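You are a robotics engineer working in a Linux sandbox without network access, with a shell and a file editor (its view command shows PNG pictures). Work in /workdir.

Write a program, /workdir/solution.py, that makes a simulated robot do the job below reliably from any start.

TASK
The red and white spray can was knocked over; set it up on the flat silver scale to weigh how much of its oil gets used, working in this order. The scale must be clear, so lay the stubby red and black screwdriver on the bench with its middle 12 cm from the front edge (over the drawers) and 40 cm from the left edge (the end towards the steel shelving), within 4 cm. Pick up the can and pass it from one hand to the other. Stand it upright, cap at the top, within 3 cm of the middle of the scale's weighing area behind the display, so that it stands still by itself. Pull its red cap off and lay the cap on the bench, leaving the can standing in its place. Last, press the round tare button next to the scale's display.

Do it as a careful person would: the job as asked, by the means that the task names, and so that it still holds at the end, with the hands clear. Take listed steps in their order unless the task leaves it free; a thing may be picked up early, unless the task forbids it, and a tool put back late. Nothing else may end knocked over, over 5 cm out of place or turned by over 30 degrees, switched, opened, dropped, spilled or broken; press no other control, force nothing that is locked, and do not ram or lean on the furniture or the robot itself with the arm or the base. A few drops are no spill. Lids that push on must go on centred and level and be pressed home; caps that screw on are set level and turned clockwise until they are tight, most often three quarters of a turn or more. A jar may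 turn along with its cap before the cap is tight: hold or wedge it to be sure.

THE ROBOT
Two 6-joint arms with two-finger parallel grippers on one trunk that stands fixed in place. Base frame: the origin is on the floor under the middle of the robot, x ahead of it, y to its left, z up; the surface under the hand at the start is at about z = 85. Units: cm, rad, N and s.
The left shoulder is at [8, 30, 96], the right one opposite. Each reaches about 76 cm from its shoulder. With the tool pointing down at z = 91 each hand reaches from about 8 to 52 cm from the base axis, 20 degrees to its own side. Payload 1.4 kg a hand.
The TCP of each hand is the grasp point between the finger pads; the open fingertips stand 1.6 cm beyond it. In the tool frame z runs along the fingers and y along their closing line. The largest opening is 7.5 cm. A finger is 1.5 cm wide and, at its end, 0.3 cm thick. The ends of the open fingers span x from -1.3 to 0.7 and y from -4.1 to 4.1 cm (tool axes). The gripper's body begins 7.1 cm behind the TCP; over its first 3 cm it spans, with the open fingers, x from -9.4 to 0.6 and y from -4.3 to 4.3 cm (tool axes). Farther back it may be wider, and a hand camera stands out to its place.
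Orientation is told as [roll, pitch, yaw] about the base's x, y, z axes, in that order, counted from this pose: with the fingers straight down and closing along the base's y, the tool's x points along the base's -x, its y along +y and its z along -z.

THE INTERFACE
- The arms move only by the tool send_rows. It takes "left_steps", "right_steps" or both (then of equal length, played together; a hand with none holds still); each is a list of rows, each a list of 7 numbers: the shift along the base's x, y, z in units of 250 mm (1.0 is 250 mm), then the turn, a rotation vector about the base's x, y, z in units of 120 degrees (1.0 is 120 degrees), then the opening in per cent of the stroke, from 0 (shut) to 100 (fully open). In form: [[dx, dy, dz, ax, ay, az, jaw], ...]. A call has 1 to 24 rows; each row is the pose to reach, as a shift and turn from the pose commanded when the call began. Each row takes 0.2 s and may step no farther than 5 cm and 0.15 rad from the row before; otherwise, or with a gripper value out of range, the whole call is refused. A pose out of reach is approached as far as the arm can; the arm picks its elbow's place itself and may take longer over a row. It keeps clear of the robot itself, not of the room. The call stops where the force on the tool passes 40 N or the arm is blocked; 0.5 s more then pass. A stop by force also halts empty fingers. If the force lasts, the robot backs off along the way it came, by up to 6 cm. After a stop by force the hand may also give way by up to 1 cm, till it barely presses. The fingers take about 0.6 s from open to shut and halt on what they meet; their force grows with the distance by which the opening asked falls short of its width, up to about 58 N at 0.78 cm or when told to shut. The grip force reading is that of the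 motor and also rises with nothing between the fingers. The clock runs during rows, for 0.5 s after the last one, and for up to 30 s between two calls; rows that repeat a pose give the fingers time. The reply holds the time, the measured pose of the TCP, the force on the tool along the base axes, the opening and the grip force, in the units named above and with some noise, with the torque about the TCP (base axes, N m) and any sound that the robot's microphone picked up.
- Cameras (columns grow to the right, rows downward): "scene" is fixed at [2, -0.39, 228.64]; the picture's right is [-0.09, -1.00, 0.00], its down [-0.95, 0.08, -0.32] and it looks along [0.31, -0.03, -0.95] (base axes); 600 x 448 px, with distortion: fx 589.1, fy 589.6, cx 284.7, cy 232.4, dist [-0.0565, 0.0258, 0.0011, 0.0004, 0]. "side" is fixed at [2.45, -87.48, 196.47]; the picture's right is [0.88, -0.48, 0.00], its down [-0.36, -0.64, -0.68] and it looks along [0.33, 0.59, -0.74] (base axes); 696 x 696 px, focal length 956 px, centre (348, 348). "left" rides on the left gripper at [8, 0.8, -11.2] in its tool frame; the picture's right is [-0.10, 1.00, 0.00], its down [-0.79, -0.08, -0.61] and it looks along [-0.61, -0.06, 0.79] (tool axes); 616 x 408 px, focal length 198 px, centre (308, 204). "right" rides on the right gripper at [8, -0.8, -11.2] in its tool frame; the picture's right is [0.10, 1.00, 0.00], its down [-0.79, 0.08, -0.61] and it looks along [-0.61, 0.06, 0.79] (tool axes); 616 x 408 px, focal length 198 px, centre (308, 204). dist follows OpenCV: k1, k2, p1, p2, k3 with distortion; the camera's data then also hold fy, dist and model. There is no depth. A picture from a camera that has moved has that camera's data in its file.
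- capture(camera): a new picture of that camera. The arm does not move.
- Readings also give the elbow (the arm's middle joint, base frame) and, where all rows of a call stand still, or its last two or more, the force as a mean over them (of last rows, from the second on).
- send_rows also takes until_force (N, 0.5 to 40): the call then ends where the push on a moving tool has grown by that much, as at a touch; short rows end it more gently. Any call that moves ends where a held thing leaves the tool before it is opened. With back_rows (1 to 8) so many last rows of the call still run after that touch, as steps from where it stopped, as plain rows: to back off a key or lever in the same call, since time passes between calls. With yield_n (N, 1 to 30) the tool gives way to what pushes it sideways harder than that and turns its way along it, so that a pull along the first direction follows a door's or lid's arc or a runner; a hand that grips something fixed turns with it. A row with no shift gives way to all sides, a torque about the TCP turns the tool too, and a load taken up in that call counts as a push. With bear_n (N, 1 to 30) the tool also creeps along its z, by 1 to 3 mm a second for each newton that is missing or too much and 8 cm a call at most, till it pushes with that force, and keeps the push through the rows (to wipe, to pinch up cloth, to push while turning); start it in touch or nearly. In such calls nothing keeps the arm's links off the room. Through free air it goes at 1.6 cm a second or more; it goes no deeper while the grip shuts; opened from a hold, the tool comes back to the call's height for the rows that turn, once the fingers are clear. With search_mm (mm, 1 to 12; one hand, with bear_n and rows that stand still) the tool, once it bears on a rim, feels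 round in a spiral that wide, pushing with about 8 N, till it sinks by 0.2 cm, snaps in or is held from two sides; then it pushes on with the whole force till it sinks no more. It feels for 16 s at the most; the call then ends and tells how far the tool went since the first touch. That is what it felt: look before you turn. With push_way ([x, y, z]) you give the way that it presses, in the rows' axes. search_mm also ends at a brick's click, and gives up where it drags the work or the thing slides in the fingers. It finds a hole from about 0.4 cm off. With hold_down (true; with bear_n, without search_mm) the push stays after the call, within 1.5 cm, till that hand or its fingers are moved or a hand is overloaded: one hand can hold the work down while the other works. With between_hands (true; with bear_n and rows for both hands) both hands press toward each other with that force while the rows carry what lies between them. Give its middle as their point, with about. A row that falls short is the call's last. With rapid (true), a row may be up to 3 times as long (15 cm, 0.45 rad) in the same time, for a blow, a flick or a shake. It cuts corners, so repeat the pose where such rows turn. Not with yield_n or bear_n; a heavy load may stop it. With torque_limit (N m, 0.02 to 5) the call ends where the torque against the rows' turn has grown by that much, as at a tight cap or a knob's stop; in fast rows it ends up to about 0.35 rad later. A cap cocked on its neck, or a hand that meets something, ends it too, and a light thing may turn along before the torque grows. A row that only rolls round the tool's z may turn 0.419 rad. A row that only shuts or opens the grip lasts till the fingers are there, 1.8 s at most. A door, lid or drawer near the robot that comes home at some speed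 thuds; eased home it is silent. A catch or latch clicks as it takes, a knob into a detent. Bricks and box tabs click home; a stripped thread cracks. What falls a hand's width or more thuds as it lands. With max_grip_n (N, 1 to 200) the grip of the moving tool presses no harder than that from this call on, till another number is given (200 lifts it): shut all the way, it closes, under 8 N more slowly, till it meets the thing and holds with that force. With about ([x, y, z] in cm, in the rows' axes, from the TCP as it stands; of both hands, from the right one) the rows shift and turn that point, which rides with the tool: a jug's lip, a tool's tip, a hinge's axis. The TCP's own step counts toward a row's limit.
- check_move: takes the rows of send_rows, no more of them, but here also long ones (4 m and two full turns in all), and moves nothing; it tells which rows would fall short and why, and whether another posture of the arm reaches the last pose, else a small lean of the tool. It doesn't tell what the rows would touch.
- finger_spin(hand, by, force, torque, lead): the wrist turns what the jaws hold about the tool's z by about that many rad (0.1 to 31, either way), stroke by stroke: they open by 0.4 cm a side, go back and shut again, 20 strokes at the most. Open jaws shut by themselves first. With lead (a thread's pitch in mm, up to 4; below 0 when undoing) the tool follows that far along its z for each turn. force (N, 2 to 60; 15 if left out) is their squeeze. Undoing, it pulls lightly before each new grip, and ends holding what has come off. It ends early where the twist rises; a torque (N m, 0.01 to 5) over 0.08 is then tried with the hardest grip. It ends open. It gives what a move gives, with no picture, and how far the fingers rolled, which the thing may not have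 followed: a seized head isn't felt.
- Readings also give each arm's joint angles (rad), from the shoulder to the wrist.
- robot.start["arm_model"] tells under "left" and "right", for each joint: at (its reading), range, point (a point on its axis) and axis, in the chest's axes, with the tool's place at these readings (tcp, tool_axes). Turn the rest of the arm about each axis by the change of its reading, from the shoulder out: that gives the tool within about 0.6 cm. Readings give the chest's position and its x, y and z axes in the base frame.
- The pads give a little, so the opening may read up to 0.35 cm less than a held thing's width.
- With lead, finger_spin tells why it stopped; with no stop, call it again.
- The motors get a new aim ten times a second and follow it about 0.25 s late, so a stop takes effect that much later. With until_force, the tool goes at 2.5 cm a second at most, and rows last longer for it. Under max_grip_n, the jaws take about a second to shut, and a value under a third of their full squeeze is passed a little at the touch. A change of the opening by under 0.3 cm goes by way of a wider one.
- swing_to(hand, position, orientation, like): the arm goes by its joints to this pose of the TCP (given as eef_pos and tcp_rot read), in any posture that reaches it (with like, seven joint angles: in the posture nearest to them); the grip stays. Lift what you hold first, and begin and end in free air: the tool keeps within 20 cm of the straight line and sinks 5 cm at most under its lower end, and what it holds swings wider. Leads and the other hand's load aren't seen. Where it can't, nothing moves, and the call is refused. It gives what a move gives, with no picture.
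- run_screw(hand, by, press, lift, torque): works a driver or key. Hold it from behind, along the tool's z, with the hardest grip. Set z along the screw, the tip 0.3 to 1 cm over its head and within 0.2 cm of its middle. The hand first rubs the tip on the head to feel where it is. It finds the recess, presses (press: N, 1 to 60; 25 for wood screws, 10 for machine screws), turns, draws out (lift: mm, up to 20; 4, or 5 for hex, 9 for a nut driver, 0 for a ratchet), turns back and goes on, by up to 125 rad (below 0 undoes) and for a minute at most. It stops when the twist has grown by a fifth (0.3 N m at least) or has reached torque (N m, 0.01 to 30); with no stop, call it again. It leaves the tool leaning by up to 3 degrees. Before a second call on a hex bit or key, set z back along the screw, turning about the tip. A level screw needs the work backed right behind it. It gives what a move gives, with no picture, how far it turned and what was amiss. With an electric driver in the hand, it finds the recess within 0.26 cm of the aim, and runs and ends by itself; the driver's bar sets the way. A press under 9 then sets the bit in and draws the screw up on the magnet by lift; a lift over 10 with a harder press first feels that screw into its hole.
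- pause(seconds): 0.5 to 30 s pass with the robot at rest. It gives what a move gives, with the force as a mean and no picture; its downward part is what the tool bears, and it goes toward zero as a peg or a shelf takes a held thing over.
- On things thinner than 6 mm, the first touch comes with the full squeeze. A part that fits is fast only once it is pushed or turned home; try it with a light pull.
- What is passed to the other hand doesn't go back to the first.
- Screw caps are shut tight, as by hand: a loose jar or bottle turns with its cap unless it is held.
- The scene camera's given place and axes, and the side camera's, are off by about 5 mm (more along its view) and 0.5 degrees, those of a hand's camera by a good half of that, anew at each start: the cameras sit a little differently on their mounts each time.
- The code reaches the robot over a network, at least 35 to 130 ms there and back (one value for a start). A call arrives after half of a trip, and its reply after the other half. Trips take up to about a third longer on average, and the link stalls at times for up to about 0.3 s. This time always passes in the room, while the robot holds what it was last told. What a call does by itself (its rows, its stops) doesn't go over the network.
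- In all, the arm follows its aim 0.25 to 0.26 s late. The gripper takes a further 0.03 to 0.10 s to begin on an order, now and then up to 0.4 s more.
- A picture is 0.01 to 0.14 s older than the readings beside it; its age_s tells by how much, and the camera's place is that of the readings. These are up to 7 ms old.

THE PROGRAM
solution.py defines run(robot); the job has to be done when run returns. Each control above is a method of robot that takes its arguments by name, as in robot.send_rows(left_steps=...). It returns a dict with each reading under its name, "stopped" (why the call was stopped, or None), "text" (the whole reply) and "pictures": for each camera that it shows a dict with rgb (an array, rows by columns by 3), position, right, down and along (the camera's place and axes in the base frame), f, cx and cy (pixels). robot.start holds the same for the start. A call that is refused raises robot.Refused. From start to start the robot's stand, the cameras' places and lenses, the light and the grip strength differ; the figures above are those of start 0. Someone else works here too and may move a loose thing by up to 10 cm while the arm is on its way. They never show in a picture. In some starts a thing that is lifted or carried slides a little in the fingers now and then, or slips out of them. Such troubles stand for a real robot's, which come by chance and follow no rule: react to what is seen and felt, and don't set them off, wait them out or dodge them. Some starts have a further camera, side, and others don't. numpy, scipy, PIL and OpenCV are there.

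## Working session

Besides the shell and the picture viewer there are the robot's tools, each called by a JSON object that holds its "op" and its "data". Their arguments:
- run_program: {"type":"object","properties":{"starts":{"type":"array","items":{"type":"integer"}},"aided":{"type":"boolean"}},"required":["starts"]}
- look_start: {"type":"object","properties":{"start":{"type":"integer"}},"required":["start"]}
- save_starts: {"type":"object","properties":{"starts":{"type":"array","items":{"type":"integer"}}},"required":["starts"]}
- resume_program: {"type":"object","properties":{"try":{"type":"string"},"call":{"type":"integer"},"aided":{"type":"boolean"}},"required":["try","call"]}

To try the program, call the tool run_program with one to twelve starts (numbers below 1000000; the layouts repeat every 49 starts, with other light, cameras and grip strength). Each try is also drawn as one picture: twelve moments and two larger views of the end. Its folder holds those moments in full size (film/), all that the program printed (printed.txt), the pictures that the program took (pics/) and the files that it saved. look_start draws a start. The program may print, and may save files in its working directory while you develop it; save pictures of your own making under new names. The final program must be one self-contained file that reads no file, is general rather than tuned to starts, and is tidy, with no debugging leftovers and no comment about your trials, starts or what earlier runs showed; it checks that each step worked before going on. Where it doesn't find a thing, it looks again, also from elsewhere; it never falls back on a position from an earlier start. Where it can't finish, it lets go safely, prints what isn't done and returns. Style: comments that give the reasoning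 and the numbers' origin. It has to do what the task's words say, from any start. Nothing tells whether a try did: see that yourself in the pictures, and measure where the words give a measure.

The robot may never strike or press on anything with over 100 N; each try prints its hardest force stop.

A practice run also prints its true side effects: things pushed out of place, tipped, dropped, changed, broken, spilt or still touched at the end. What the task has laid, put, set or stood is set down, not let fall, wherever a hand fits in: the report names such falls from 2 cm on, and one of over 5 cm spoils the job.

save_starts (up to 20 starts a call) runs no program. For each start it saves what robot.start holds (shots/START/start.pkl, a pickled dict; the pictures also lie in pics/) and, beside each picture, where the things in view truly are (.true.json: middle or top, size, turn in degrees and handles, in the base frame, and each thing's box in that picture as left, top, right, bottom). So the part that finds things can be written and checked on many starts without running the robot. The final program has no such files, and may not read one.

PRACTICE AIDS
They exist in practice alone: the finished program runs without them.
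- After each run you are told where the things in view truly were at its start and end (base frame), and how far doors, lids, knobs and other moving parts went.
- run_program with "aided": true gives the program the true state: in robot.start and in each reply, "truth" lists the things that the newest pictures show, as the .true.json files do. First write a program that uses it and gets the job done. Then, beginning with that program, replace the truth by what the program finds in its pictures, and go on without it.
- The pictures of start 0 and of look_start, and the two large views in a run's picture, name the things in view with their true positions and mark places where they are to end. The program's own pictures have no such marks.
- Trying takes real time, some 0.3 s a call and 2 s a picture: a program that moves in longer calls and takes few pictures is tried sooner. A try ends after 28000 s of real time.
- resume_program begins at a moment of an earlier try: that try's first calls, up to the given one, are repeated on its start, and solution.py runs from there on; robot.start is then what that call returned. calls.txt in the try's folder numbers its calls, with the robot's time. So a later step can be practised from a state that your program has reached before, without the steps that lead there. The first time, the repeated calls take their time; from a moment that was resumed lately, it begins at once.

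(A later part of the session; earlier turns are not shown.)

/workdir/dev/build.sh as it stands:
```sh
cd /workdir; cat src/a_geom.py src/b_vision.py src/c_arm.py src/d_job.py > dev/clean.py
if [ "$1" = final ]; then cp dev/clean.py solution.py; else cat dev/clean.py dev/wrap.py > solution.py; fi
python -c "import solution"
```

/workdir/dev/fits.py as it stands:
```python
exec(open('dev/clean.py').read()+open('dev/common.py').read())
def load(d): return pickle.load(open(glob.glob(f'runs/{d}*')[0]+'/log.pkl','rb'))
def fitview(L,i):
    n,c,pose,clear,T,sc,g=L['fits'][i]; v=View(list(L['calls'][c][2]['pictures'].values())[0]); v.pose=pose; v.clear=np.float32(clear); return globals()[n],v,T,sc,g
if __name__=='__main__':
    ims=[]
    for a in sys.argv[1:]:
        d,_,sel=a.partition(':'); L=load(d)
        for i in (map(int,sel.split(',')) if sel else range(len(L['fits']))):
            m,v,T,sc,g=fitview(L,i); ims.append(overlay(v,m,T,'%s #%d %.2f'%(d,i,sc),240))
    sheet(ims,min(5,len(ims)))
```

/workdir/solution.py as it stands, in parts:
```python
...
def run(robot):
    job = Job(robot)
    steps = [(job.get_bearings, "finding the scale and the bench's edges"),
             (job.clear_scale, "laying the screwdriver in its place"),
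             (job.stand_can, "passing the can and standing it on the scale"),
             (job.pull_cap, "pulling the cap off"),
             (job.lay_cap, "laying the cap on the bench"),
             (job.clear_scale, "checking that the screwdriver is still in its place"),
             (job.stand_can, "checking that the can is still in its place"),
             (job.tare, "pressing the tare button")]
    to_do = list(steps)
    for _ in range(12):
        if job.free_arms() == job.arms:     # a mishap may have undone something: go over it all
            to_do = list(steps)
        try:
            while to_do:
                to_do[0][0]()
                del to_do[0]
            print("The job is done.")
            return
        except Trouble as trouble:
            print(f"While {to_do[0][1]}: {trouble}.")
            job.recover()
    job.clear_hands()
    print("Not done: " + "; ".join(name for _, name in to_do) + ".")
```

{"op": "run_program", "data": {"starts": [120,121,122,123,124,125,126,127,128,129]}}

```text
start 120: the program ran to its end; ended at 274 s after 145 calls; force stops 0; side effects: none; picture: runs/022_start120/film.png
truly, at the start (base frame, cm): stubby screwdriver middle [57.8, -10.0, 88.4], turned -90.0 degrees; loading bench top [63.5, -12.5, 85.0], turned -90.0 degrees; penetrating oil can middle [59.4, -42.6, 88.3], turned -150.0 degrees; parts scale pan top [59.8, -10.0, 86.8], turned -90.0 degrees; parts scale tare button middle [49.4, -15.5, 86.9], slid to -0.0 (shut 0.0, open 0.2); oilstone middle [46.2, -43.2, 86.2], turned -1.0 degrees; tape measure middle [54.0, -25.0, 88.3], turned -90.0 degrees; sponge middle [55.0, 30.0, 86.6]; clamp drawer middle [50.1, -41.0, 72.1], slid to 0.0 (shut 0.0, open 38.0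); tool drawer middle [50.1, 16.0, 72.1], slid to 0.0 (shut 0.0, open 38.0); job card middle [65.5, -36.0, 85.1], turned -86.0 degrees; parts scale middle [58.0, -10.0, 85.9], turned -90.0 degrees; scrap tin middle [66.0, 41.0, 88.0], turned -90.0 degrees; lid middle [62.9, -48.9, 88.3], turned -150.0 degrees; inspection stamp middle [66.0, -51.5, 88.5], turned -148.0 degrees; chuck lever middle [63.9, 5.1, 89.6], turned to 90.3 degrees (shut 0.0, open 100.0)
truly, at the end (base frame, cm): stubby screwdriver middle [44.3, 9.8, 86.6], turned -72.0 degrees; loading bench top [63.5, -12.5, 85.0], turned -90.0 degrees; penetrating oil can middle [59.3, -10.1, 94.9], turned 43.0 degrees; parts scale pan top [59.8, -10.0, 86.8], turned -90.0 degrees; parts scale tare button middle [49.4, -15.5, 86.9], slid to -0.0 (shut 0.0, open 0.2); oilstone middle [46.2, -43.2, 86.2], turned -1.0 degrees; lid middle [51.3, -54.8, 87.3], turned -6.0 degrees; sponge middle [55.0, 30.0, 86.6]; tape measure middle [54.0, -25.0, 88.3], turned -90.0 degrees; clamp drawer middle [50.1, -41.0, 72.1], slid to 0.0 (shut 0.0, open 38.0); scrap tin middle [66.0, 41.0, 88.0], turned -90.0 degrees; job card middle [65.5, -36.0, 85.1], turned -86.0 degrees; inspection stamp middle [66.0, -51.5, 88.5], turned -148.0 degrees; ink pad middle [62.5, -61.0, 85.6], turned -93.0 degrees; parts scale middle [58.0, -10.0, 85.9], turned -90.0 degrees
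truly, parts that move: parts scale tare button slides from 0 (shut) to 2 (open) mm: -0 at the start, -0 to 2 on the way, -0 at the end; clamp drawer slides from 0 (shut) to 380 (open) mm: 0 at the start, 0 to 0 on the way, 0 at the end; tool drawer slides from 0 (shut) to 380 (open) mm: 0 at the start, 0 to 0 on the way, 0 at the end; chuck lever turns from 0 (shut) to 100 (open) degrees: 90.3 at the start, 90.3 to 90.3 on the way, 90.3 at the end; right chuck jaw slides from 0 (shut) to 10 (open) mm: 7.9 at the start, 7.9 to 7.9 on the way, 7.9 at the end; left chuck jaw slides from 0 (shut) to 10 (open) mm: 7.9 at the start, 7.9 to 7.9 on the way, 7.9 at the end; rear chuck jaw slides from 0 (shut) to 10 (open) mm: 7.9 at the start, 7.9 to 7.9 on the way, 7.9 at the end
The job is done.

start 121: the program ran to its end; ended at 256 s after 134 calls; force stops 0; side effects: none; picture: runs/022_start121/film.png
truly, at the start (base frame, cm): stubby screwdriver middle [52.8, -5.0, 88.4], turned -90.0 degrees; loading bench top [58.5, -7.5, 85.0], turned -90.0 degrees; penetrating oil can middle [54.4, -37.6, 88.3], turned -150.0 degrees; parts scale pan top [54.8, -5.0, 86.8], turned -90.0 degrees; parts scale tare button middle [44.4, -10.5, 86.9], slid to -0.0 (shut 0.0, open 0.2); oilstone middle [41.2, -38.2, 86.2], turned -1.0 degrees; sponge middle [50.0, 35.0, 86.6]; tape measure middle [49.0, -20.0, 88.3], turned -90.0 degrees; job card middle [60.5, -31.0, 85.1], turned -86.0 degrees; lid middle [57.9, -43.9, 88.3], turned -150.0 degrees; scrap tin middle [61.0, 46.0, 88.0], turned -90.0 degrees; inspection stamp middle [61.0, -46.5, 88.5], turned -148.0 degrees; chuck lever middle [58.9, 10.1, 89.6], turned to 90.3 degrees (shut 0.0, open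 100.0); parts scale middle [53.0, -5.0, 85.9], turned -90.0 degrees; left chuck jaw middle [66.8, 19.8, 91.1], slid to 0.79 (shut 0.0, open 1.0); ink pad middle [57.5, -56.0, 85.6], turned -93.0 degrees
truly, at the end (base frame, cm): stubby screwdriver middle [39.5, 15.0, 86.6], turned 26.0 degrees; loading bench top [58.5, -7.5, 85.0], turned -90.0 degrees; penetrating oil can middle [54.8, -5.2, 94.9], turned 63.0 degrees; parts scale pan top [54.8, -5.0, 86.8], turned -90.0 degrees; parts scale tare button middle [44.4, -10.5, 86.9], slid to -0.0 (shut 0.0, open 0.2); oilstone middle [41.2, -38.2, 86.2], turned -1.0 degrees; sponge middle [50.0, 35.0, 86.6]; tape measure middle [49.0, -20.0, 88.3], turned -90.0 degrees; lid middle [45.2, -64.9, 87.3], turned -58.0 degrees; inspection stamp middle [61.0, -46.5, 88.5], turned -148.0 degrees; clamp drawer middle [45.1, -36.0, 72.1], slid to 0.0 (shut 0.0, open 38.0); ink pad middle [57.5, -56.0, 85.6], turned -93.0 degrees; job card middle [60.5, -31.0, 85.1], turned -86.0 degrees; chip brush middle [66.1, -53.0, 85.8], turned 84.0 degrees; left chuck jaw middle [66.8, 19.8, 91.1], slid to 0.79 (shut 0.0, open 1.0); chuck lever middle [58.9, 10.1, 89.6], turned to 90.3 degrees (shut 0.0, open 100.0)
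truly, parts that move: parts scale tare button slides from 0 (shut) to 2 (open) mm: -0 at the start, -0 to 2 on the way, -0 at the end; chuck lever turns from 0 (shut) to 100 (open) degrees: 90.3 at the start, 90.3 to 90.3 on the way, 90.3 at the end; left chuck jaw slides from 0 (shut) to 10 (open) mm: 7.9 at the start, 7.9 to 7.9 on the way, 7.9 at the end; right chuck jaw slides from 0 (shut) to 10 (open) mm: 7.9 at the start, 7.9 to 7.9 on the way, 7.9 at the end; rear chuck jaw slides from 0 (shut) to 10 (open) mm: 7.9 at the start, 7.9 to 7.9 on the way, 7.9 at the end; clamp drawer slides from 0 (shut) to 380 (open) mm: 0 at the start, 0 to 0 on the way, 0 at the end; tool drawer slides from 0 (shut) to 380 (open) mm: 0 at the start, 0 to 0 on the way, 0 at the end
The job is done.

start 122: the program ran to its end; ended at 258 s after 137 calls; force stops 0; side effects: none; picture: runs/022_start122/film.png
truly, at the start (base frame, cm): stubby screwdriver middle [57.8, -5.0, 88.4], turned -90.0 degrees; loading bench top [63.5, -7.5, 85.0], turned -90.0 degrees; penetrating oil can middle [59.4, -37.6, 88.3], turned -150.0 degrees; parts scale pan top [59.8, -5.0, 86.8], turned -90.0 degrees; parts scale tare button middle [49.4, -10.5, 86.9], slid to -0.0 (shut 0.0, open 0.2); oilstone middle [46.2, -38.2, 86.2], turned -1.0 degrees; sponge middle [55.0, 35.0, 86.6]; tape measure middle [54.0, -20.0, 88.3], turned -90.0 degrees; clamp drawer middle [50.1, -36.0, 72.1], slid to 0.0 (shut 0.0, open 38.0); tool drawer middle [50.1, 21.0, 72.1], slid to 0.0 (shut 0.0, open 38.0); job card middle [65.5, -31.0, 85.1], turned -86.0 degrees; lid middle [62.9, -43.9, 88.3], turned -150.0 degrees; aluminium offcut middle [64.2, 47.0, 86.1], turned -90.0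 degrees; inspection stamp middle [66.0, -46.5, 88.5], turned -148.0 degrees; parts scale middle [58.0, -5.0, 85.9], turned -90.0 degrees; scrap tin middle [66.0, 46.0, 88.0], turned -90.0 degrees
truly, at the end (base frame, cm): stubby screwdriver middle [44.4, 14.5, 86.6], turned -67.0 degrees; loading bench top [63.5, -7.5, 85.0], turned -90.0 degrees; penetrating oil can middle [59.3, -4.9, 94.9], turned 50.0 degrees; parts scale pan top [59.8, -5.0, 86.8], turned -90.0 degrees; parts scale tare button middle [49.4, -10.5, 86.9], slid to -0.0 (shut 0.0, open 0.2); oilstone middle [46.2, -38.2, 86.2], turned -1.0 degrees; lid middle [42.1, -26.0, 87.3], turned -48.0 degrees; sponge middle [55.0, 35.0, 86.6]; tape measure middle [54.0, -20.0, 88.3], turned -90.0 degrees; clamp drawer middle [50.1, -36.0, 72.1], slid to 0.0 (shut 0.0, open 38.0); aluminium offcut middle [64.2, 47.0, 86.1], turned -90.0 degrees; inspection stamp middle [66.0, -46.5, 88.5], turned -148.0 degrees; scrap tin middle [66.0, 46.0, 88.0], turned -90.0 degrees; ink pad middle [62.5, -56.0, 85.6], turned -93.0 degrees; job card middle [65.5, -31.0, 85.1], turned -86.0 degrees; aluminium offcut middle [67.8, 47.1, 85.9], turned -90.0 degrees
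truly, parts that move: parts scale tare button slides from 0 (shut) to 2 (open) mm: -0 at the start, -0 to 2 on the way, -0 at the end; clamp drawer slides from 0 (shut) to 380 (open) mm: 0 at the start, 0 to 0 on the way, 0 at the end; tool drawer slides from 0 (shut) to 380 (open) mm: 0 at the start, 0 to 0 on the way, 0 at the end; chuck lever turns from 0 (shut) to 100 (open) degrees: 90.3 at the start, 90.3 to 90.3 on the way, 90.3 at the end; right chuck jaw slides from 0 (shut) to 10 (open) mm: 7.9 at the start, 7.9 to 7.9 on the way, 7.9 at the end; left chuck jaw slides from 0 (shut) to 10 (open) mm: 7.9 at the start, 7.9 to 7.9 on the way, 7.9 at the end; rear chuck jaw slides from 0 (shut) to 10 (open) mm: 7.9 at the start, 7.9 to 7.9 on the way, 7.9 at the end
The job is done.

start 123: the program ran to its end; ended at 398 s after 205 calls; force stops 0; side effects: none; picture: runs/022_start123/film.png
truly, at the start (base frame, cm): stubby screwdriver middle [62.8, -5.0, 88.4], turned -90.0 degrees; loading bench top [68.5, -7.5, 85.0], turned -90.0 degrees; penetrating oil can middle [64.4, -37.6, 88.3], turned -150.0 degrees; parts scale pan top [64.8, -5.0, 86.8], turned -90.0 degrees; parts scale tare button middle [54.4, -10.5, 86.9], slid to -0.0 (shut 0.0, open 0.2); oilstone middle [51.2, -38.2, 86.2], turned -1.0 degrees; sponge middle [60.0, 35.0, 86.6]; tape measure middle [59.0, -20.0, 88.3], turned -90.0 degrees; clamp drawer middle [55.1, -36.0, 72.1], slid to 0.0 (shut 0.0, open 38.0); tool drawer middle [55.1, 21.0, 72.1], slid to 0.0 (shut 0.0, open 38.0); job card middle [70.5, -31.0, 85.1], turned -86.0 degrees; lid middle [67.9, -43.9, 88.3], turned -150.0 degrees; parts scale middle [63.0, -5.0, 85.9], turned -90.0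 degrees; aluminium offcut middle [69.2, 47.0, 86.1], turned -90.0 degrees; aluminium offcut middle [71.0, 43.9, 85.8], turned -90.0 degrees; scrap tin middle [71.0, 46.0, 88.0], turned -90.0 degrees
truly, at the end (base frame, cm): stubby screwdriver middle [67.7, -7.4, 88.4], turned -101.0 degrees; loading bench top [68.5, -7.5, 85.0], turned -90.0 degrees; penetrating oil can middle [64.4, -37.6, 88.3], turned -150.0 degrees; parts scale pan top [64.8, -5.0, 86.8], turned -90.0 degrees; parts scale tare button middle [54.4, -10.5, 86.9], slid to -0.0 (shut 0.0, open 0.2); oilstone middle [51.2, -38.2, 86.2], turned -1.0 degrees; sponge middle [60.0, 35.0, 86.6]; tape measure middle [59.0, -20.0, 88.3], turned -90.0 degrees; lid middle [67.9, -43.9, 88.3], turned -150.0 degrees; clamp drawer middle [55.1, -36.0, 72.1], slid to 0.0 (shut 0.0, open 38.0); aluminium offcut middle [69.2, 47.0, 86.1], turned -90.0 degrees; inspection stamp middle [71.0, -46.5, 88.5], turned -148.0 degrees; ink pad middle [67.5, -56.0, 85.6], turned -93.0 degrees; scrap tin middle [71.0, 46.0, 88.0], turned -90.0 degrees; aluminium offcut middle [71.0, 43.9, 85.8], turned -90.0 degrees; job card middle [70.5, -31.0, 85.1], turned -86.0 degrees
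truly, parts that move: parts scale tare button slides from 0 (shut) to 2 (open) mm: -0 at the start, -0 to -0 on the way, -0 at the end; clamp drawer slides from 0 (shut) to 380 (open) mm: 0 at the start, 0 to 0 on the way, 0 at the end; tool drawer slides from 0 (shut) to 380 (open) mm: 0 at the start, 0 to 0 on the way, 0 at the end; chuck lever turns from 0 (shut) to 100 (open) degrees: 90.3 at the start, 90.3 to 90.3 on the way, 90.3 at the end; right chuck jaw slides from 0 (shut) to 10 (open) mm: 7.9 at the start, 7.9 to 7.9 on the way, 7.9 at the end; left chuck jaw slides from 0 (shut) to 10 (open) mm: 7.9 at the start, 7.9 to 7.9 on the way, 7.9 at the end; rear chuck jaw slides from 0 (shut) to 10 (open) mm: 7.9 at the start, 7.9 to 7.9 on the way, 7.9 at the end
While laying the screwdriver in its place: the screwdriver is not where it was.
While laying the screwdriver in its place: the right hand missed the screwdriver.
While laying the screwdriver in its place: the right hand missed the screwdriver.
While laying the screwdriver in its place: the right hand missed the screwdriver.
While laying the screwdriver in its place: the right hand missed the screwdriver.
While laying the screwdriver in its place: the right hand missed the screwdriver.
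While laying the screwdriver in its place: the right hand missed the screwdriver.
While laying the screwdriver in its place: the right hand missed the screwdriver.
While laying the screwdriver in its place: the right hand missed the screwdriver.
While laying the screwdriver in its place: the right hand missed the screwdriver.
While laying the screwdriver in its place: the right hand missed the screwdriver.
While laying the screwdriver in its place: the right hand missed the screwdriver.
Not done: laying the screwdriver in its place; passing the can and standing it on the scale; pulling the cap off; laying the cap on the bench; checking that the screwdriver is still in its place; checking that the can is still in its place; pressing the tare button.

start 124: the program ran to its end; ended at 277 s after 144 calls; force stops 0; side effects: none; picture: runs/022_start124/film.png
truly, at the start (base frame, cm): stubby screwdriver middle [57.8, -10.0, 88.4], turned -90.0 degrees; loading bench top [63.5, -12.5, 85.0], turned -90.0 degrees; penetrating oil can middle [59.4, -42.6, 88.3], turned -150.0 degrees; parts scale pan top [59.8, -10.0, 86.8], turned -90.0 degrees; parts scale tare button middle [49.4, -15.5, 86.9], slid to -0.0 (shut 0.0, open 0.2); oilstone middle [46.2, -43.2, 86.2], turned -1.0 degrees; tape measure middle [54.0, -25.0, 88.3], turned -90.0 degrees; sponge middle [55.0, 30.0, 86.6]; clamp drawer middle [50.1, -41.0, 72.1], slid to 0.0 (shut 0.0, open 38.0); tool drawer middle [50.1, 16.0, 72.1], slid to 0.0 (shut 0.0, open 38.0); job card middle [65.5, -36.0, 85.1], turned -86.0 degrees; parts scale middle [58.0, -10.0, 85.9], turned -90.0 degrees; aluminium offcut middle [64.2, 42.0, 86.1], turned -90.0 degrees; aluminium offcut middle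 [66.0, 38.9, 85.8], turned -90.0 degrees; scrap tin middle [66.0, 41.0, 88.0], turned -90.0 degrees; lid middle [62.9, -48.9, 88.3], turned -150.0 degrees
truly, at the end (base frame, cm): stubby screwdriver middle [44.1, 9.8, 86.6], turned -1.0 degrees; loading bench top [63.5, -12.5, 85.0], turned -90.0 degrees; penetrating oil can middle [60.1, -10.4, 94.9], turned 43.0 degrees; parts scale pan top [59.8, -10.0, 86.8], turned -90.0 degrees; parts scale tare button middle [49.4, -15.5, 86.9], slid to -0.0 (shut 0.0, open 0.2); oilstone middle [46.2, -43.2, 86.2], turned -1.0 degrees; lid middle [47.8, -57.8, 87.3], turned 7.0 degrees; sponge middle [55.0, 30.0, 86.6]; tape measure middle [54.0, -25.0, 88.3], turned -90.0 degrees; aluminium offcut middle [64.2, 42.0, 86.1], turned -90.0 degrees; clamp drawer middle [50.1, -41.0, 72.1], slid to 0.0 (shut 0.0, open 38.0); scrap tin middle [66.0, 41.0, 88.0], turned -90.0 degrees; aluminium offcut middle [66.0, 38.9, 85.8], turned -90.0 degrees; job card middle [65.5, -36.0, 85.1], turned -86.0 degrees; inspection stamp middle [66.0, -51.5, 88.5], turned -149.0 degrees; aluminium offcut middle [67.8, 42.1, 85.9], turned -90.0 degrees
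truly, parts that move: parts scale tare button slides from 0 (shut) to 2 (open) mm: -0 at the start, -0 to 2 on the way, -0 at the end; clamp drawer slides from 0 (shut) to 380 (open) mm: 0 at the start, 0 to 0 on the way, 0 at the end; tool drawer slides from 0 (shut) to 380 (open) mm: 0 at the start, 0 to 0 on the way, 0 at the end; chuck lever turns from 0 (shut) to 100 (open) degrees: 90.3 at the start, 90.3 to 90.3 on the way, 90.3 at the end; right chuck jaw slides from 0 (shut) to 10 (open) mm: 7.9 at the start, 7.9 to 7.9 on the way, 7.9 at the end; left chuck jaw slides from 0 (shut) to 10 (open) mm: 7.9 at the start, 7.9 to 7.9 on the way, 7.9 at the end; rear chuck jaw slides from 0 (shut) to 10 (open) mm: 7.9 at the start, 7.9 to 7.9 on the way, 7.9 at the end
The job is done.

start 125: the program ran to its end; ended at 278 s after 144 calls; force stops 0; side effects: none; picture: runs/022_start125/film.png
truly, at the start (base frame, cm): stubby screwdriver middle [52.8, -5.0, 88.4], turned -90.0 degrees; loading bench top [58.5, -7.5, 85.0], turned -90.0 degrees; penetrating oil can middle [54.4, -37.6, 88.3], turned -150.0 degrees; parts scale pan top [54.8, -5.0, 86.8], turned -90.0 degrees; parts scale tare button middle [44.4, -10.5, 86.9], slid to -0.0 (shut 0.0, open 0.2); oilstone middle [41.2, -38.2, 86.2], turned -1.0 degrees; sponge middle [50.0, 35.0, 86.6]; tape measure middle [49.0, -20.0, 88.3], turned -90.0 degrees; clamp drawer middle [45.1, -36.0, 72.1], slid to 0.0 (shut 0.0, open 38.0); tool drawer middle [45.1, 21.0, 72.1], slid to 0.0 (shut 0.0, open 38.0); job card middle [60.5, -31.0, 85.1], turned -86.0 degrees; lid middle [57.9, -43.9, 88.3], turned -150.0 degrees; aluminium offcut middle [61.0, 43.9, 85.8], turned -90.0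 degrees; aluminium offcut middle [59.2, 47.0, 86.1], turned -90.0 degrees; scrap tin middle [61.0, 46.0, 88.0], turned -90.0 degrees; inspection stamp middle [61.0, -46.5, 88.5], turned -148.0 degrees
truly, at the end (base frame, cm): stubby screwdriver middle [39.1, 14.9, 86.6], turned -71.0 degrees; loading bench top [58.5, -7.5, 85.0], turned -90.0 degrees; penetrating oil can middle [54.7, -5.1, 94.9], turned 65.0 degrees; parts scale pan top [54.8, -5.0, 86.8], turned -90.0 degrees; parts scale tare button middle [44.4, -10.5, 86.9], slid to -0.0 (shut 0.0, open 0.2); oilstone middle [41.2, -38.2, 86.2], turned -1.0 degrees; lid middle [37.4, -22.6, 87.3], turned -19.0 degrees; sponge middle [50.0, 35.0, 86.6]; tape measure middle [49.0, -20.0, 88.3], turned -90.0 degrees; aluminium offcut middle [59.2, 47.0, 86.1], turned -90.0 degrees; inspection stamp middle [61.0, -46.5, 88.5], turned -148.0 degrees; scrap tin middle [61.0, 46.0, 88.0], turned -90.0 degrees; aluminium offcut middle [61.0, 43.9, 85.8], turned -90.0 degrees; clamp drawer middle [45.1, -36.0, 72.1], slid to 0.0 (shut 0.0, open 38.0); job card middle [60.5, -31.0, 85.1], turned -86.0 degrees; ink pad middle [57.5, -56.0, 85.6], turned -93.0 degrees
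truly, parts that move: parts scale tare button slides from 0 (shut) to 2 (open) mm: -0 at the start, -0 to 2 on the way, -0 at the end; clamp drawer slides from 0 (shut) to 380 (open) mm: 0 at the start, 0 to 0 on the way, 0 at the end; tool drawer slides from 0 (shut) to 380 (open) mm: 0 at the start, 0 to 0 on the way, 0 at the end; chuck lever turns from 0 (shut) to 100 (open) degrees: 90.3 at the start, 90.3 to 90.3 on the way, 90.3 at the end; right chuck jaw slides from 0 (shut) to 10 (open) mm: 7.9 at the start, 7.9 to 7.9 on the way, 7.9 at the end; left chuck jaw slides from 0 (shut) to 10 (open) mm: 7.9 at the start, 7.9 to 7.9 on the way, 7.9 at the end; rear chuck jaw slides from 0 (shut) to 10 (open) mm: 7.9 at the start, 7.9 to 7.9 on the way, 7.9 at the end
The job is done.

start 126: the program ran to its end; ended at 270 s after 143 calls; force stops 0; side effects: none; picture: runs/022_start126/film.png
truly, at the start (base frame, cm): stubby screwdriver middle [57.8, -5.0, 88.4], turned -90.0 degrees; loading bench top [63.5, -7.5, 85.0], turned -90.0 degrees; penetrating oil can middle [59.4, -37.6, 88.3], turned -150.0 degrees; parts scale pan top [59.8, -5.0, 86.8], turned -90.0 degrees; parts scale tare button middle [49.4, -10.5, 86.9], slid to -0.0 (shut 0.0, open 0.2); oilstone middle [46.2, -38.2, 86.2], turned -1.0 degrees; sponge middle [55.0, 35.0, 86.6]; tape measure middle [54.0, -20.0, 88.3], turned -90.0 degrees; clamp drawer middle [50.1, -36.0, 72.1], slid to 0.0 (shut 0.0, open 38.0); tool drawer middle [50.1, 21.0, 72.1], slid to 0.0 (shut 0.0, open 38.0); job card middle [65.5, -31.0, 85.1], turned -86.0 degrees; lid middle [62.9, -43.9, 88.3], turned -150.0 degrees; aluminium offcut middle [66.0, 43.9, 85.8], turned -90.0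 degrees; scrap tin middle [66.0, 46.0, 88.0], turned -90.0 degrees; inspection stamp middle [66.0, -46.5, 88.5], turned -148.0 degrees; parts scale middle [58.0, -5.0, 85.9], turned -90.0 degrees
truly, at the end (base frame, cm): stubby screwdriver middle [43.5, 15.2, 86.6], turned 6.0 degrees; loading bench top [63.5, -7.5, 85.0], turned -90.0 degrees; penetrating oil can middle [60.0, -5.4, 94.9], turned 45.0 degrees; parts scale pan top [59.8, -5.0, 86.8], turned -90.0 degrees; parts scale tare button middle [49.4, -10.5, 86.9], slid to -0.0 (shut 0.0, open 0.2); oilstone middle [46.2, -38.2, 86.2], turned -1.0 degrees; sponge middle [55.0, 35.0, 86.6]; lid middle [50.5, -60.2, 87.3], turned -80.0 degrees; tape measure middle [54.0, -20.0, 88.3], turned -90.0 degrees; clamp drawer middle [50.1, -36.0, 72.1], slid to 0.0 (shut 0.0, open 38.0); inspection stamp middle [66.0, -46.5, 88.5], turned -148.0 degrees; scrap tin middle [66.0, 46.0, 88.0], turned -90.0 degrees; aluminium offcut middle [66.0, 43.9, 85.8], turned -90.0 degrees; ink pad middle [62.5, -56.0, 85.6], turned -93.0 degrees; job card middle [65.5, -31.0, 85.1], turned -86.0 degrees; tool drawer middle [50.1, 21.0, 72.1], slid to 0.0 (shut 0.0, open 38.0)
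truly, parts that move: parts scale tare button slides from 0 (shut) to 2 (open) mm: -0 at the start, -0 to 2 on the way, -0 at the end; clamp drawer slides from 0 (shut) to 380 (open) mm: 0 at the start, 0 to 0 on the way, 0 at the end; tool drawer slides from 0 (shut) to 380 (open) mm: 0 at the start, 0 to 0 on the way, 0 at the end; chuck lever turns from 0 (shut) to 100 (open) degrees: 90.3 at the start, 90.3 to 90.3 on the way, 90.3 at the end; right chuck jaw slides from 0 (shut) to 10 (open) mm: 7.9 at the start, 7.9 to 7.9 on the way, 7.9 at the end; left chuck jaw slides from 0 (shut) to 10 (open) mm: 7.9 at the start, 7.9 to 7.9 on the way, 7.9 at the end; rear chuck jaw slides from 0 (shut) to 10 (open) mm: 7.9 at the start, 7.9 to 7.9 on the way, 7.9 at the end
The job is done.

start 127: the program ran to its end; ended at 264 s after 143 calls; force stops 0; side effects: none; picture: runs/022_start127/film.png
truly, at the start (base frame, cm): stubby screwdriver middle [62.8, -5.0, 88.4], turned -90.0 degrees; loading bench top [68.5, -7.5, 85.0], turned -90.0 degrees; penetrating oil can middle [64.4, -37.6, 88.3], turned -150.0 degrees; parts scale pan top [64.8, -5.0, 86.8], turned -90.0 degrees; parts scale tare button middle [54.4, -10.5, 86.9], slid to -0.0 (shut 0.0, open 0.2); oilstone middle [51.2, -38.2, 86.2], turned -1.0 degrees; sponge middle [60.0, 35.0, 86.6]; tape measure middle [59.0, -20.0, 88.3], turned -90.0 degrees; clamp drawer middle [55.1, -36.0, 72.1], slid to 0.0 (shut 0.0, open 38.0); tool drawer middle [55.1, 21.0, 72.1], slid to 0.0 (shut 0.0, open 38.0); job card middle [70.5, -31.0, 85.1], turned -86.0 degrees; lid middle [67.9, -43.9, 88.3], turned -150.0 degrees; aluminium offcut middle [69.2, 47.0, 86.1], turned -90.0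 degrees; aluminium offcut middle [71.0, 43.9, 85.8], turned -90.0 degrees; parts scale middle [63.0, -5.0, 85.9], turned -90.0 degrees; scrap tin middle [71.0, 46.0, 88.0], turned -90.0 degrees
truly, at the end (base frame, cm): stubby screwdriver middle [48.5, 14.9, 86.6], turned 0.0 degrees; loading bench top [68.5, -7.5, 85.0], turned -90.0 degrees; penetrating oil can middle [64.3, -5.0, 94.9], turned 41.0 degrees; parts scale pan top [64.8, -5.0, 86.8], turned -90.0 degrees; parts scale tare button middle [54.4, -10.5, 86.9], slid to -0.0 (shut 0.0, open 0.2); oilstone middle [51.2, -38.2, 86.2], turned -1.0 degrees; lid middle [52.6, -49.1, 87.3], turned -33.0 degrees; sponge middle [60.0, 35.0, 86.6]; tape measure middle [59.0, -20.0, 88.3], turned -90.0 degrees; clamp drawer middle [55.1, -36.0, 72.1], slid to 0.0 (shut 0.0, open 38.0); aluminium offcut middle [69.2, 47.0, 86.1], turned -90.0 degrees; scrap tin middle [71.0, 46.0, 88.0], turned -90.0 degrees; inspection stamp middle [71.0, -46.5, 88.5], turned -148.0 degrees; ink pad middle [67.5, -56.0, 85.6], turned -93.0 degrees; aluminium offcut middle [71.0, 43.9, 85.8], turned -90.0 degrees; tool drawer middle [55.1, 21.0, 72.1], slid to 0.0 (shut 0.0, open 38.0)
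truly, parts that move: parts scale tare button slides from 0 (shut) to 2 (open) mm: -0 at the start, -0 to 2 on the way, -0 at the end; clamp drawer slides from 0 (shut) to 380 (open) mm: 0 at the start, 0 to 0 on the way, 0 at the end; tool drawer slides from 0 (shut) to 380 (open) mm: 0 at the start, 0 to 0 on the way, 0 at the end; chuck lever turns from 0 (shut) to 100 (open) degrees: 90.3 at the start, 90.3 to 90.3 on the way, 90.3 at the end; right chuck jaw slides from 0 (shut) to 10 (open) mm: 7.9 at the start, 7.9 to 7.9 on the way, 7.9 at the end; left chuck jaw slides from 0 (shut) to 10 (open) mm: 7.9 at the start, 7.9 to 7.9 on the way, 7.9 at the end; rear chuck jaw slides from 0 (shut) to 10 (open) mm: 7.9 at the start, 7.9 to 7.9 on the way, 7.9 at the end
The job is done.

start 128: the program ran to its end; ended at 257 s after 137 calls; force stops 0; side effects: none; picture: runs/022_start128/film.png
truly, at the start (base frame, cm): stubby screwdriver middle [57.8, -10.0, 88.4], turned -90.0 degrees; loading bench top [63.5, -12.5, 85.0], turned -90.0 degrees; penetrating oil can middle [59.4, -42.6, 88.3], turned -150.0 degrees; parts scale pan top [59.8, -10.0, 86.8], turned -90.0 degrees; parts scale tare button middle [49.4, -15.5, 86.9], slid to -0.0 (shut 0.0, open 0.2); oilstone middle [46.2, -43.2, 86.2], turned -1.0 degrees; tape measure middle [54.0, -25.0, 88.3], turned -90.0 degrees; sponge middle [55.0, 30.0, 86.6]; clamp drawer middle [50.1, -41.0, 72.1], slid to 0.0 (shut 0.0, open 38.0); tool drawer middle [50.1, 16.0, 72.1], slid to 0.0 (shut 0.0, open 38.0); job card middle [65.5, -36.0, 85.1], turned -86.0 degrees; parts scale middle [58.0, -10.0, 85.9], turned -90.0 degrees; aluminium offcut middle [64.2, 42.0, 86.1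], turned -90.0 degrees; scrap tin middle [66.0, 41.0, 88.0], turned -90.0 degrees; lid middle [62.9, -48.9, 88.3], turned -150.0 degrees; aluminium offcut middle [67.8, 42.1, 85.9], turned -90.0 degrees
truly, at the end (base frame, cm): stubby screwdriver middle [44.5, 9.8, 86.6], turned -73.0 degrees; loading bench top [63.5, -12.5, 85.0], turned -90.0 degrees; penetrating oil can middle [59.5, -9.8, 94.9], turned 43.0 degrees; parts scale pan top [59.8, -10.0, 86.8], turned -90.0 degrees; parts scale tare button middle [49.4, -15.5, 86.9], slid to -0.0 (shut 0.0, open 0.2); oilstone middle [46.2, -43.2, 86.2], turned -1.0 degrees; lid middle [49.5, -55.0, 87.3], turned -6.0 degrees; sponge middle [55.0, 30.0, 86.6]; tape measure middle [54.0, -25.0, 88.3], turned -90.0 degrees; clamp drawer middle [50.1, -41.0, 72.1], slid to 0.0 (shut 0.0, open 38.0); aluminium offcut middle [64.2, 42.0, 86.1], turned -90.0 degrees; scrap tin middle [66.0, 41.0, 88.0], turned -90.0 degrees; job card middle [65.5, -36.0, 85.1], turned -86.0 degrees; inspection stamp middle [66.0, -51.5, 88.5], turned -148.0 degrees; aluminium offcut middle [67.8, 42.1, 85.9], turned -90.0 degrees; ink pad middle [62.5, -61.0, 85.6], turned -93.0 degrees
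truly, parts that move: parts scale tare button slides from 0 (shut) to 2 (open) mm: -0 at the start, -0 to 2 on the way, -0 at the end; clamp drawer slides from 0 (shut) to 380 (open) mm: 0 at the start, 0 to 0 on the way, 0 at the end; tool drawer slides from 0 (shut) to 380 (open) mm: 0 at the start, 0 to 0 on the way, 0 at the end; chuck lever turns from 0 (shut) to 100 (open) degrees: 90.3 at the start, 90.3 to 90.3 on the way, 90.3 at the end; right chuck jaw slides from 0 (shut) to 10 (open) mm: 7.9 at the start, 7.9 to 7.9 on the way, 7.9 at the end; left chuck jaw slides from 0 (shut) to 10 (open) mm: 7.9 at the start, 7.9 to 7.9 on the way, 7.9 at the end; rear chuck jaw slides from 0 (shut) to 10 (open) mm: 7.9 at the start, 7.9 to 7.9 on the way, 7.9 at the end
The job is done.

start 129: the program ran to its end; ended at 279 s after 142 calls; force stops 0; side effects: none; picture: runs/022_start129/film.png
truly, at the start (base frame, cm): stubby screwdriver middle [52.8, -5.0, 88.4], turned -90.0 degrees; loading bench top [58.5, -7.5, 85.0], turned -90.0 degrees; penetrating oil can middle [54.4, -37.6, 88.3], turned -150.0 degrees; parts scale pan top [54.8, -5.0, 86.8], turned -90.0 degrees; parts scale tare button middle [44.4, -10.5, 86.9], slid to -0.0 (shut 0.0, open 0.2); oilstone middle [41.2, -38.2, 86.2], turned -1.0 degrees; sponge middle [50.0, 35.0, 86.6]; tape measure middle [49.0, -20.0, 88.3], turned -90.0 degrees; clamp drawer middle [45.1, -36.0, 72.1], slid to 0.0 (shut 0.0, open 38.0); tool drawer middle [45.1, 21.0, 72.1], slid to 0.0 (shut 0.0, open 38.0); job card middle [60.5, -31.0, 85.1], turned -86.0 degrees; lid middle [57.9, -43.9, 88.3], turned -150.0 degrees; aluminium offcut middle [61.0, 43.9, 85.8], turned -90.0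 degrees; aluminium offcut middle [59.2, 47.0, 86.1], turned -90.0 degrees; scrap tin middle [61.0, 46.0, 88.0], turned -90.0 degrees; inspection stamp middle [61.0, -46.5, 88.5], turned -148.0 degrees
truly, at the end (base frame, cm): stubby screwdriver middle [40.0, 15.4, 86.6], turned 18.0 degrees; loading bench top [58.5, -7.5, 85.0], turned -90.0 degrees; penetrating oil can middle [54.8, -5.1, 94.9], turned 62.0 degrees; parts scale pan top [54.8, -5.0, 86.8], turned -90.0 degrees; parts scale tare button middle [44.4, -10.5, 86.9], slid to -0.0 (shut 0.0, open 0.2); oilstone middle [41.2, -38.2, 86.2], turned -1.0 degrees; lid middle [38.1, -22.9, 87.3], turned -27.0 degrees; sponge middle [50.0, 35.0, 86.6]; tape measure middle [49.0, -20.0, 88.3], turned -90.0 degrees; aluminium offcut middle [59.2, 47.0, 86.1], turned -90.0 degrees; inspection stamp middle [61.0, -46.5, 88.5], turned -148.0 degrees; scrap tin middle [61.0, 46.0, 88.0], turned -90.0 degrees; clamp drawer middle [45.1, -36.0, 72.1], slid to 0.0 (shut 0.0, open 38.0); aluminium offcut middle [61.0, 43.9, 85.8], turned -90.0 degrees; job card middle [60.5, -31.0, 85.1], turned -86.0 degrees; ink pad middle [57.5, -56.0, 85.6], turned -93.0 degrees
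truly, parts that move: parts scale tare button slides from 0 (shut) to 2 (open) mm: -0 at the start, -0 to 2 on the way, -0 at the end; clamp drawer slides from 0 (shut) to 380 (open) mm: 0 at the start, 0 to 0 on the way, 0 at the end; tool drawer slides from 0 (shut) to 380 (open) mm: 0 at the start, 0 to 0 on the way, 0 at the end; chuck lever turns from 0 (shut) to 100 (open) degrees: 90.3 at the start, 90.3 to 90.3 on the way, 90.3 at the end; right chuck jaw slides from 0 (shut) to 10 (open) mm: 7.9 at the start, 7.9 to 7.9 on the way, 7.9 at the end; left chuck jaw slides from 0 (shut) to 10 (open) mm: 7.9 at the start, 7.9 to 7.9 on the way, 7.9 at the end; rear chuck jaw slides from 0 (shut) to 10 (open) mm: 7.9 at the start, 7.9 to 7.9 on the way, 7.9 at the end
The job is done.
```

View /workdir/runs/022_start123/film.png

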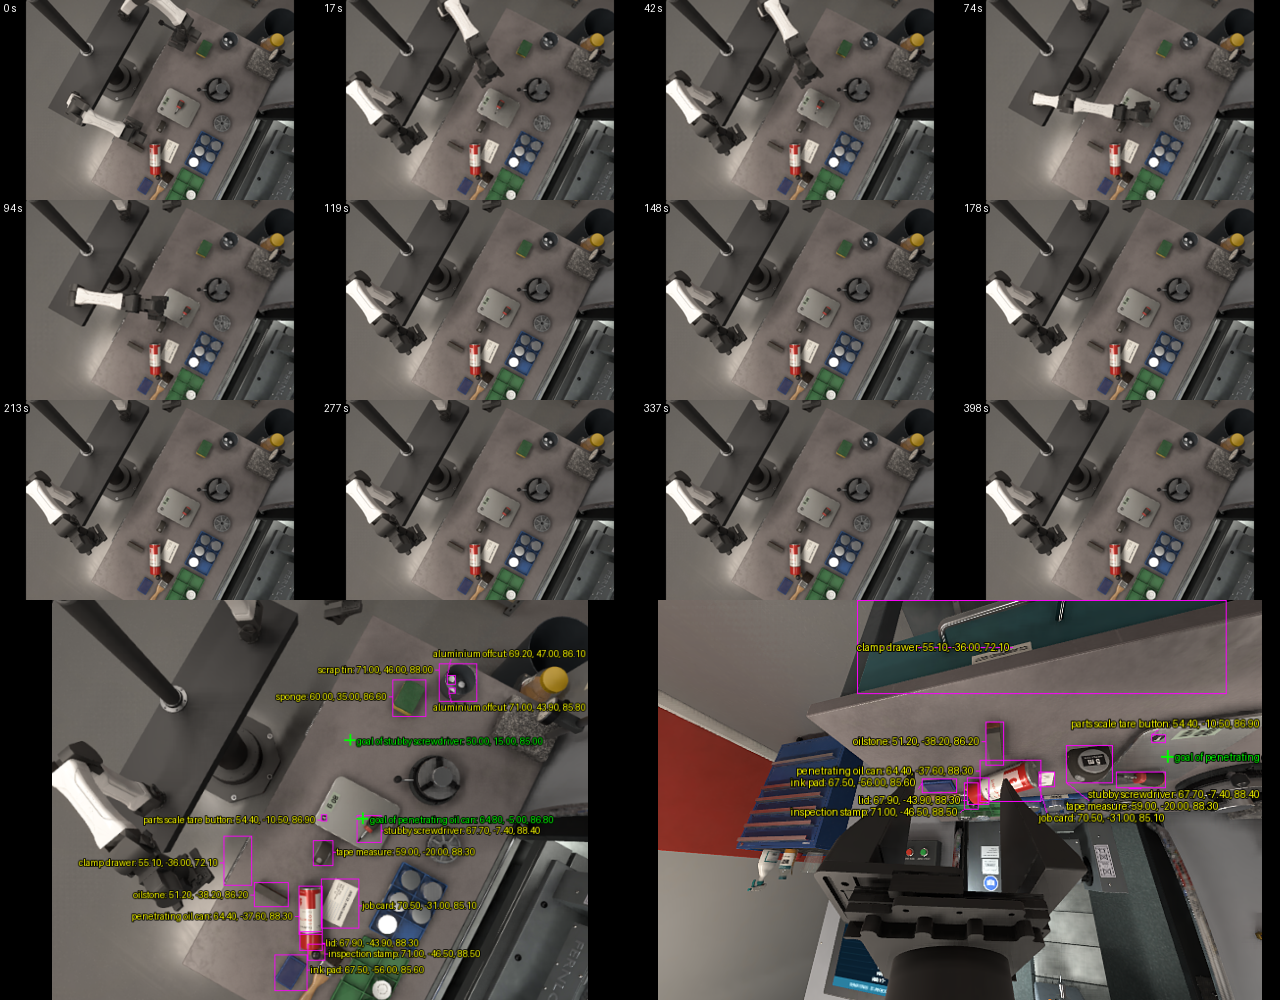

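```bash
cd /workdir && cp solution.py dev/solution_v1.py; ls runs/022_start123 runs/022_start123/pics | head -50 | tr '\n' ' '; sed -n 20,48p runs/022_start123/calls.txt | cut -c1-200; cat dev/t13.py
```

```text
runs/022_start123: calls.txt film film.png pics printed.txt solution.py  runs/022_start123/pics: 000_left.json 000_left.png 000_right.json 000_right.png 000_scene.json 000_scene.png 000_side.json 000_side.png 007_scene.json 007_scene.png 008_left.json 008_left.png 011_left.json 011_left.png 013_right.json 013_right.png 016_right.json 016_right.png 020_left.json 020_left.png 022_left.json 022_left.png 024_scene.json 024_scene.png 027_left.json 027_left.png 031_left.json 031_left.png 032_scene.json 032_scene.png 038_scene.json 038_scene.png 041_right.json 041_right.png 044_right.json 044_right.png 055_scene.json 055_scene.png 059_right.json 059_right.png 063_right.json 20 41.6 s send_rows
21 41.7 s capture
22 44.2 s send_rows
23 47.0 s send_rows
24 47.0 s capture
25 48.7 s capture
26 50.9 s send_rows
27 52.1 s send_rows
28 55.2 s send_rows
29 60.0 s send_rows
30 60.0 s capture
31 66.5 s send_rows
32 66.6 s capture
33 69.2 s send_rows
34 71.3 s send_rows
35 71.4 s capture
36 74.5 s send_rows
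37 76.3 s send_rows
38 77.9 s send_rows
39 78.9 s send_rows
40 80.1 s send_rows
41 83.2 s send_rows
42 88.0 s send_rows
43 88.0 s capture
44 94.2 s send_rows
45 95.2 s send_rows
46 95.2 s capture
47 97.7 s send_rows
48 100.0 s send_rows
# clearance of the chosen screwdriver grips to the true clutter, for displaced drivers
exec(open('dev/fits.py').read().split("if __name__")[0])
def job(s):
    S=shot(s); o=off(s)
    class R: start=S
    j=Job(R); j.scale=shift(*(o+[58,0,86.8])); j.front=shift(*(o+[33,0,85])); j.goal=o+[45,20,85]
    j.heights=Heights(View(S['pictures']['scene']),j.scale,j.front); j.giver,j.taker=j.arms[::-1]
    return j,o
def dense(opening):
    ps=finger_pieces(opening)+[HAND_BODY,HAND_CAMERA,WRIST]; r=np.random.default_rng(0)
    return np.vstack([np.vstack([p,r.dirichlet([.25]*len(p),150)@p]) for p in ps])
def cyl(P,c,r,top): 
    a=np.linalg.norm(P[:,:2]-c,axis=1)-r; b=P[:,2]-top
    return (np.hypot(np.maximum(a,0),np.maximum(b,0))+np.minimum(np.maximum(a,b),0)).min()
def box(P,c,h,top):
    d=np.c_[abs(P[:,:2]-c)-h,P[:,2]-top]; return (np.linalg.norm(np.maximum(d,0),axis=1)+np.minimum(d.max(1),0)).min()
def clear(P):
    return dict(knob=cyl(P,[63.2,14.7],1.0,92.3),chuck=min(cyl(P,[74,21],9.5,89.5),cyl(P,[74,21],6,92.5)),tape=box(P,[54,-15],[1.6,3.6],91.7),stone=box(P,[46.2,-33.2],[5,1.25],87.5),stamp=cyl(P,[66,-41.5],2,92))
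runs={0:'014_start5',1:'014_start1',2:'014_start7',3:'014_start8',4:'014_start9'}
def job2(s):
    j,o=job(s); L=load(runs[s]); pic=[c[2]['pictures']['scene'] for c in L['calls'] if c[0]=='capture' and 'scene' in c[2]['pictures']][1]
    j.heights=Heights(View(pic),j.scale,j.front); return j,o
if __name__=='__main__':
  H=dense(6.4)
  for s in range(5):
    j,o=job2(s)
    for d in [(0,0),(4,0),(7,0),(6,4),(6,-4),(0,5),(0,-6),(-5,4),(-5,-5)]:
        T=moved(lying(-np.pi/2)@shift(z=-4.75),o+[57.8+d[0],d[1],88.5]); others=j.heights.without(DRIVER,T)
        best=None
        for arm in j.arms:
            g,c=j.driver_grips(arm,T); c=c+j.strain(arm,DRIVER,T@g,6.4,others)+20*axis(T@g,1)[:,2]**2
            if best is None or c.min()<best[0]: best=(c.min(),arm,T@g[c.argmin()])
        c,arm,G=best
        P=np.vstack([apply(standoff(DRIVER,G,t),H) for t in (0,.3,.6,1)])-o; k=min(clear(P).items(),key=lambda x:x[1])
        print(s,d,'%s c%.1f az%.0f p%.0f'%(arm.name[0],c,np.degrees(heading(axis(G))),lean(G)-90),'%s %.1f'%k,'!!' if k[1]<1 else '')
```

```bash
cd /workdir && sh dev/build.sh && sed -i 's/for _ in range(12):/for _ in range(3):/' solution.py && python -c "import solution" && echo ok
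```

```text
ok
```

{"op": "run_program", "data": {"starts": [123], "aided": true}}

```text
start 123: the program ran to its end; ended at 274 s after 148 calls; force stops 0; side effects: none; picture: runs/023_start123/film.png
truly, at the start (base frame, cm): stubby screwdriver middle [62.8, -5.0, 88.4], turned -90.0 degrees; loading bench top [68.5, -7.5, 85.0], turned -90.0 degrees; penetrating oil can middle [64.4, -37.6, 88.3], turned -150.0 degrees; parts scale pan top [64.8, -5.0, 86.8], turned -90.0 degrees; parts scale tare button middle [54.4, -10.5, 86.9], slid to -0.0 (shut 0.0, open 0.2); oilstone middle [51.2, -38.2, 86.2], turned -1.0 degrees; sponge middle [60.0, 35.0, 86.6]; tape measure middle [59.0, -20.0, 88.3], turned -90.0 degrees; clamp drawer middle [55.1, -36.0, 72.1], slid to 0.0 (shut 0.0, open 38.0); tool drawer middle [55.1, 21.0, 72.1], slid to 0.0 (shut 0.0, open 38.0); job card middle [70.5, -31.0, 85.1], turned -86.0 degrees; lid middle [67.9, -43.9, 88.3], turned -150.0 degrees; parts scale middle [63.0, -5.0, 85.9], turned -90.0 degrees; aluminium offcut middle [69.2, 47.0, 86.1], turned -90.0 degrees; aluminium offcut middle [71.0, 43.9, 85.8], turned -90.0 degrees; scrap tin middle [71.0, 46.0, 88.0], turned -90.0 degrees
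truly, at the end (base frame, cm): stubby screwdriver middle [49.0, 15.2, 86.6], turned -70.0 degrees; loading bench top [68.5, -7.5, 85.0], turned -90.0 degrees; penetrating oil can middle [64.5, -5.3, 94.9], turned 44.0 degrees; parts scale pan top [64.8, -5.0, 86.8], turned -90.0 degrees; parts scale tare button middle [54.4, -10.5, 86.9], slid to -0.0 (shut 0.0, open 0.2); oilstone middle [51.2, -38.2, 86.2], turned -1.0 degrees; lid middle [51.6, -49.7, 87.3], turned -2.0 degrees; sponge middle [60.0, 35.0, 86.6]; tape measure middle [59.0, -20.0, 88.3], turned -90.0 degrees; clamp drawer middle [55.1, -36.0, 72.1], slid to 0.0 (shut 0.0, open 38.0); aluminium offcut middle [69.2, 47.0, 86.1], turned -90.0 degrees; inspection stamp middle [71.0, -46.5, 88.5], turned -148.0 degrees; scrap tin middle [71.0, 46.0, 88.0], turned -90.0 degrees; ink pad middle [67.5, -56.0, 85.6], turned -93.0 degrees; aluminium offcut middle [71.0, 43.9, 85.8], turned -90.0 degrees; job card middle [70.5, -31.0, 85.1], turned -86.0 degrees
truly, parts that move: parts scale tare button slides from 0 (shut) to 2 (open) mm: -0 at the start, -0 to 2 on the way, -0 at the end; clamp drawer slides from 0 (shut) to 380 (open) mm: 0 at the start, 0 to 0 on the way, 0 at the end; tool drawer slides from 0 (shut) to 380 (open) mm: 0 at the start, 0 to 0 on the way, 0 at the end; chuck lever turns from 0 (shut) to 100 (open) degrees: 90.3 at the start, 90.3 to 90.3 on the way, 90.3 at the end; right chuck jaw slides from 0 (shut) to 10 (open) mm: 7.9 at the start, 7.9 to 7.9 on the way, 7.9 at the end; left chuck jaw slides from 0 (shut) to 10 (open) mm: 7.9 at the start, 7.9 to 7.9 on the way, 7.9 at the end; rear chuck jaw slides from 0 (shut) to 10 (open) mm: 7.9 at the start, 7.9 to 7.9 on the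 way, 7.9 at the end
The job is done.
```

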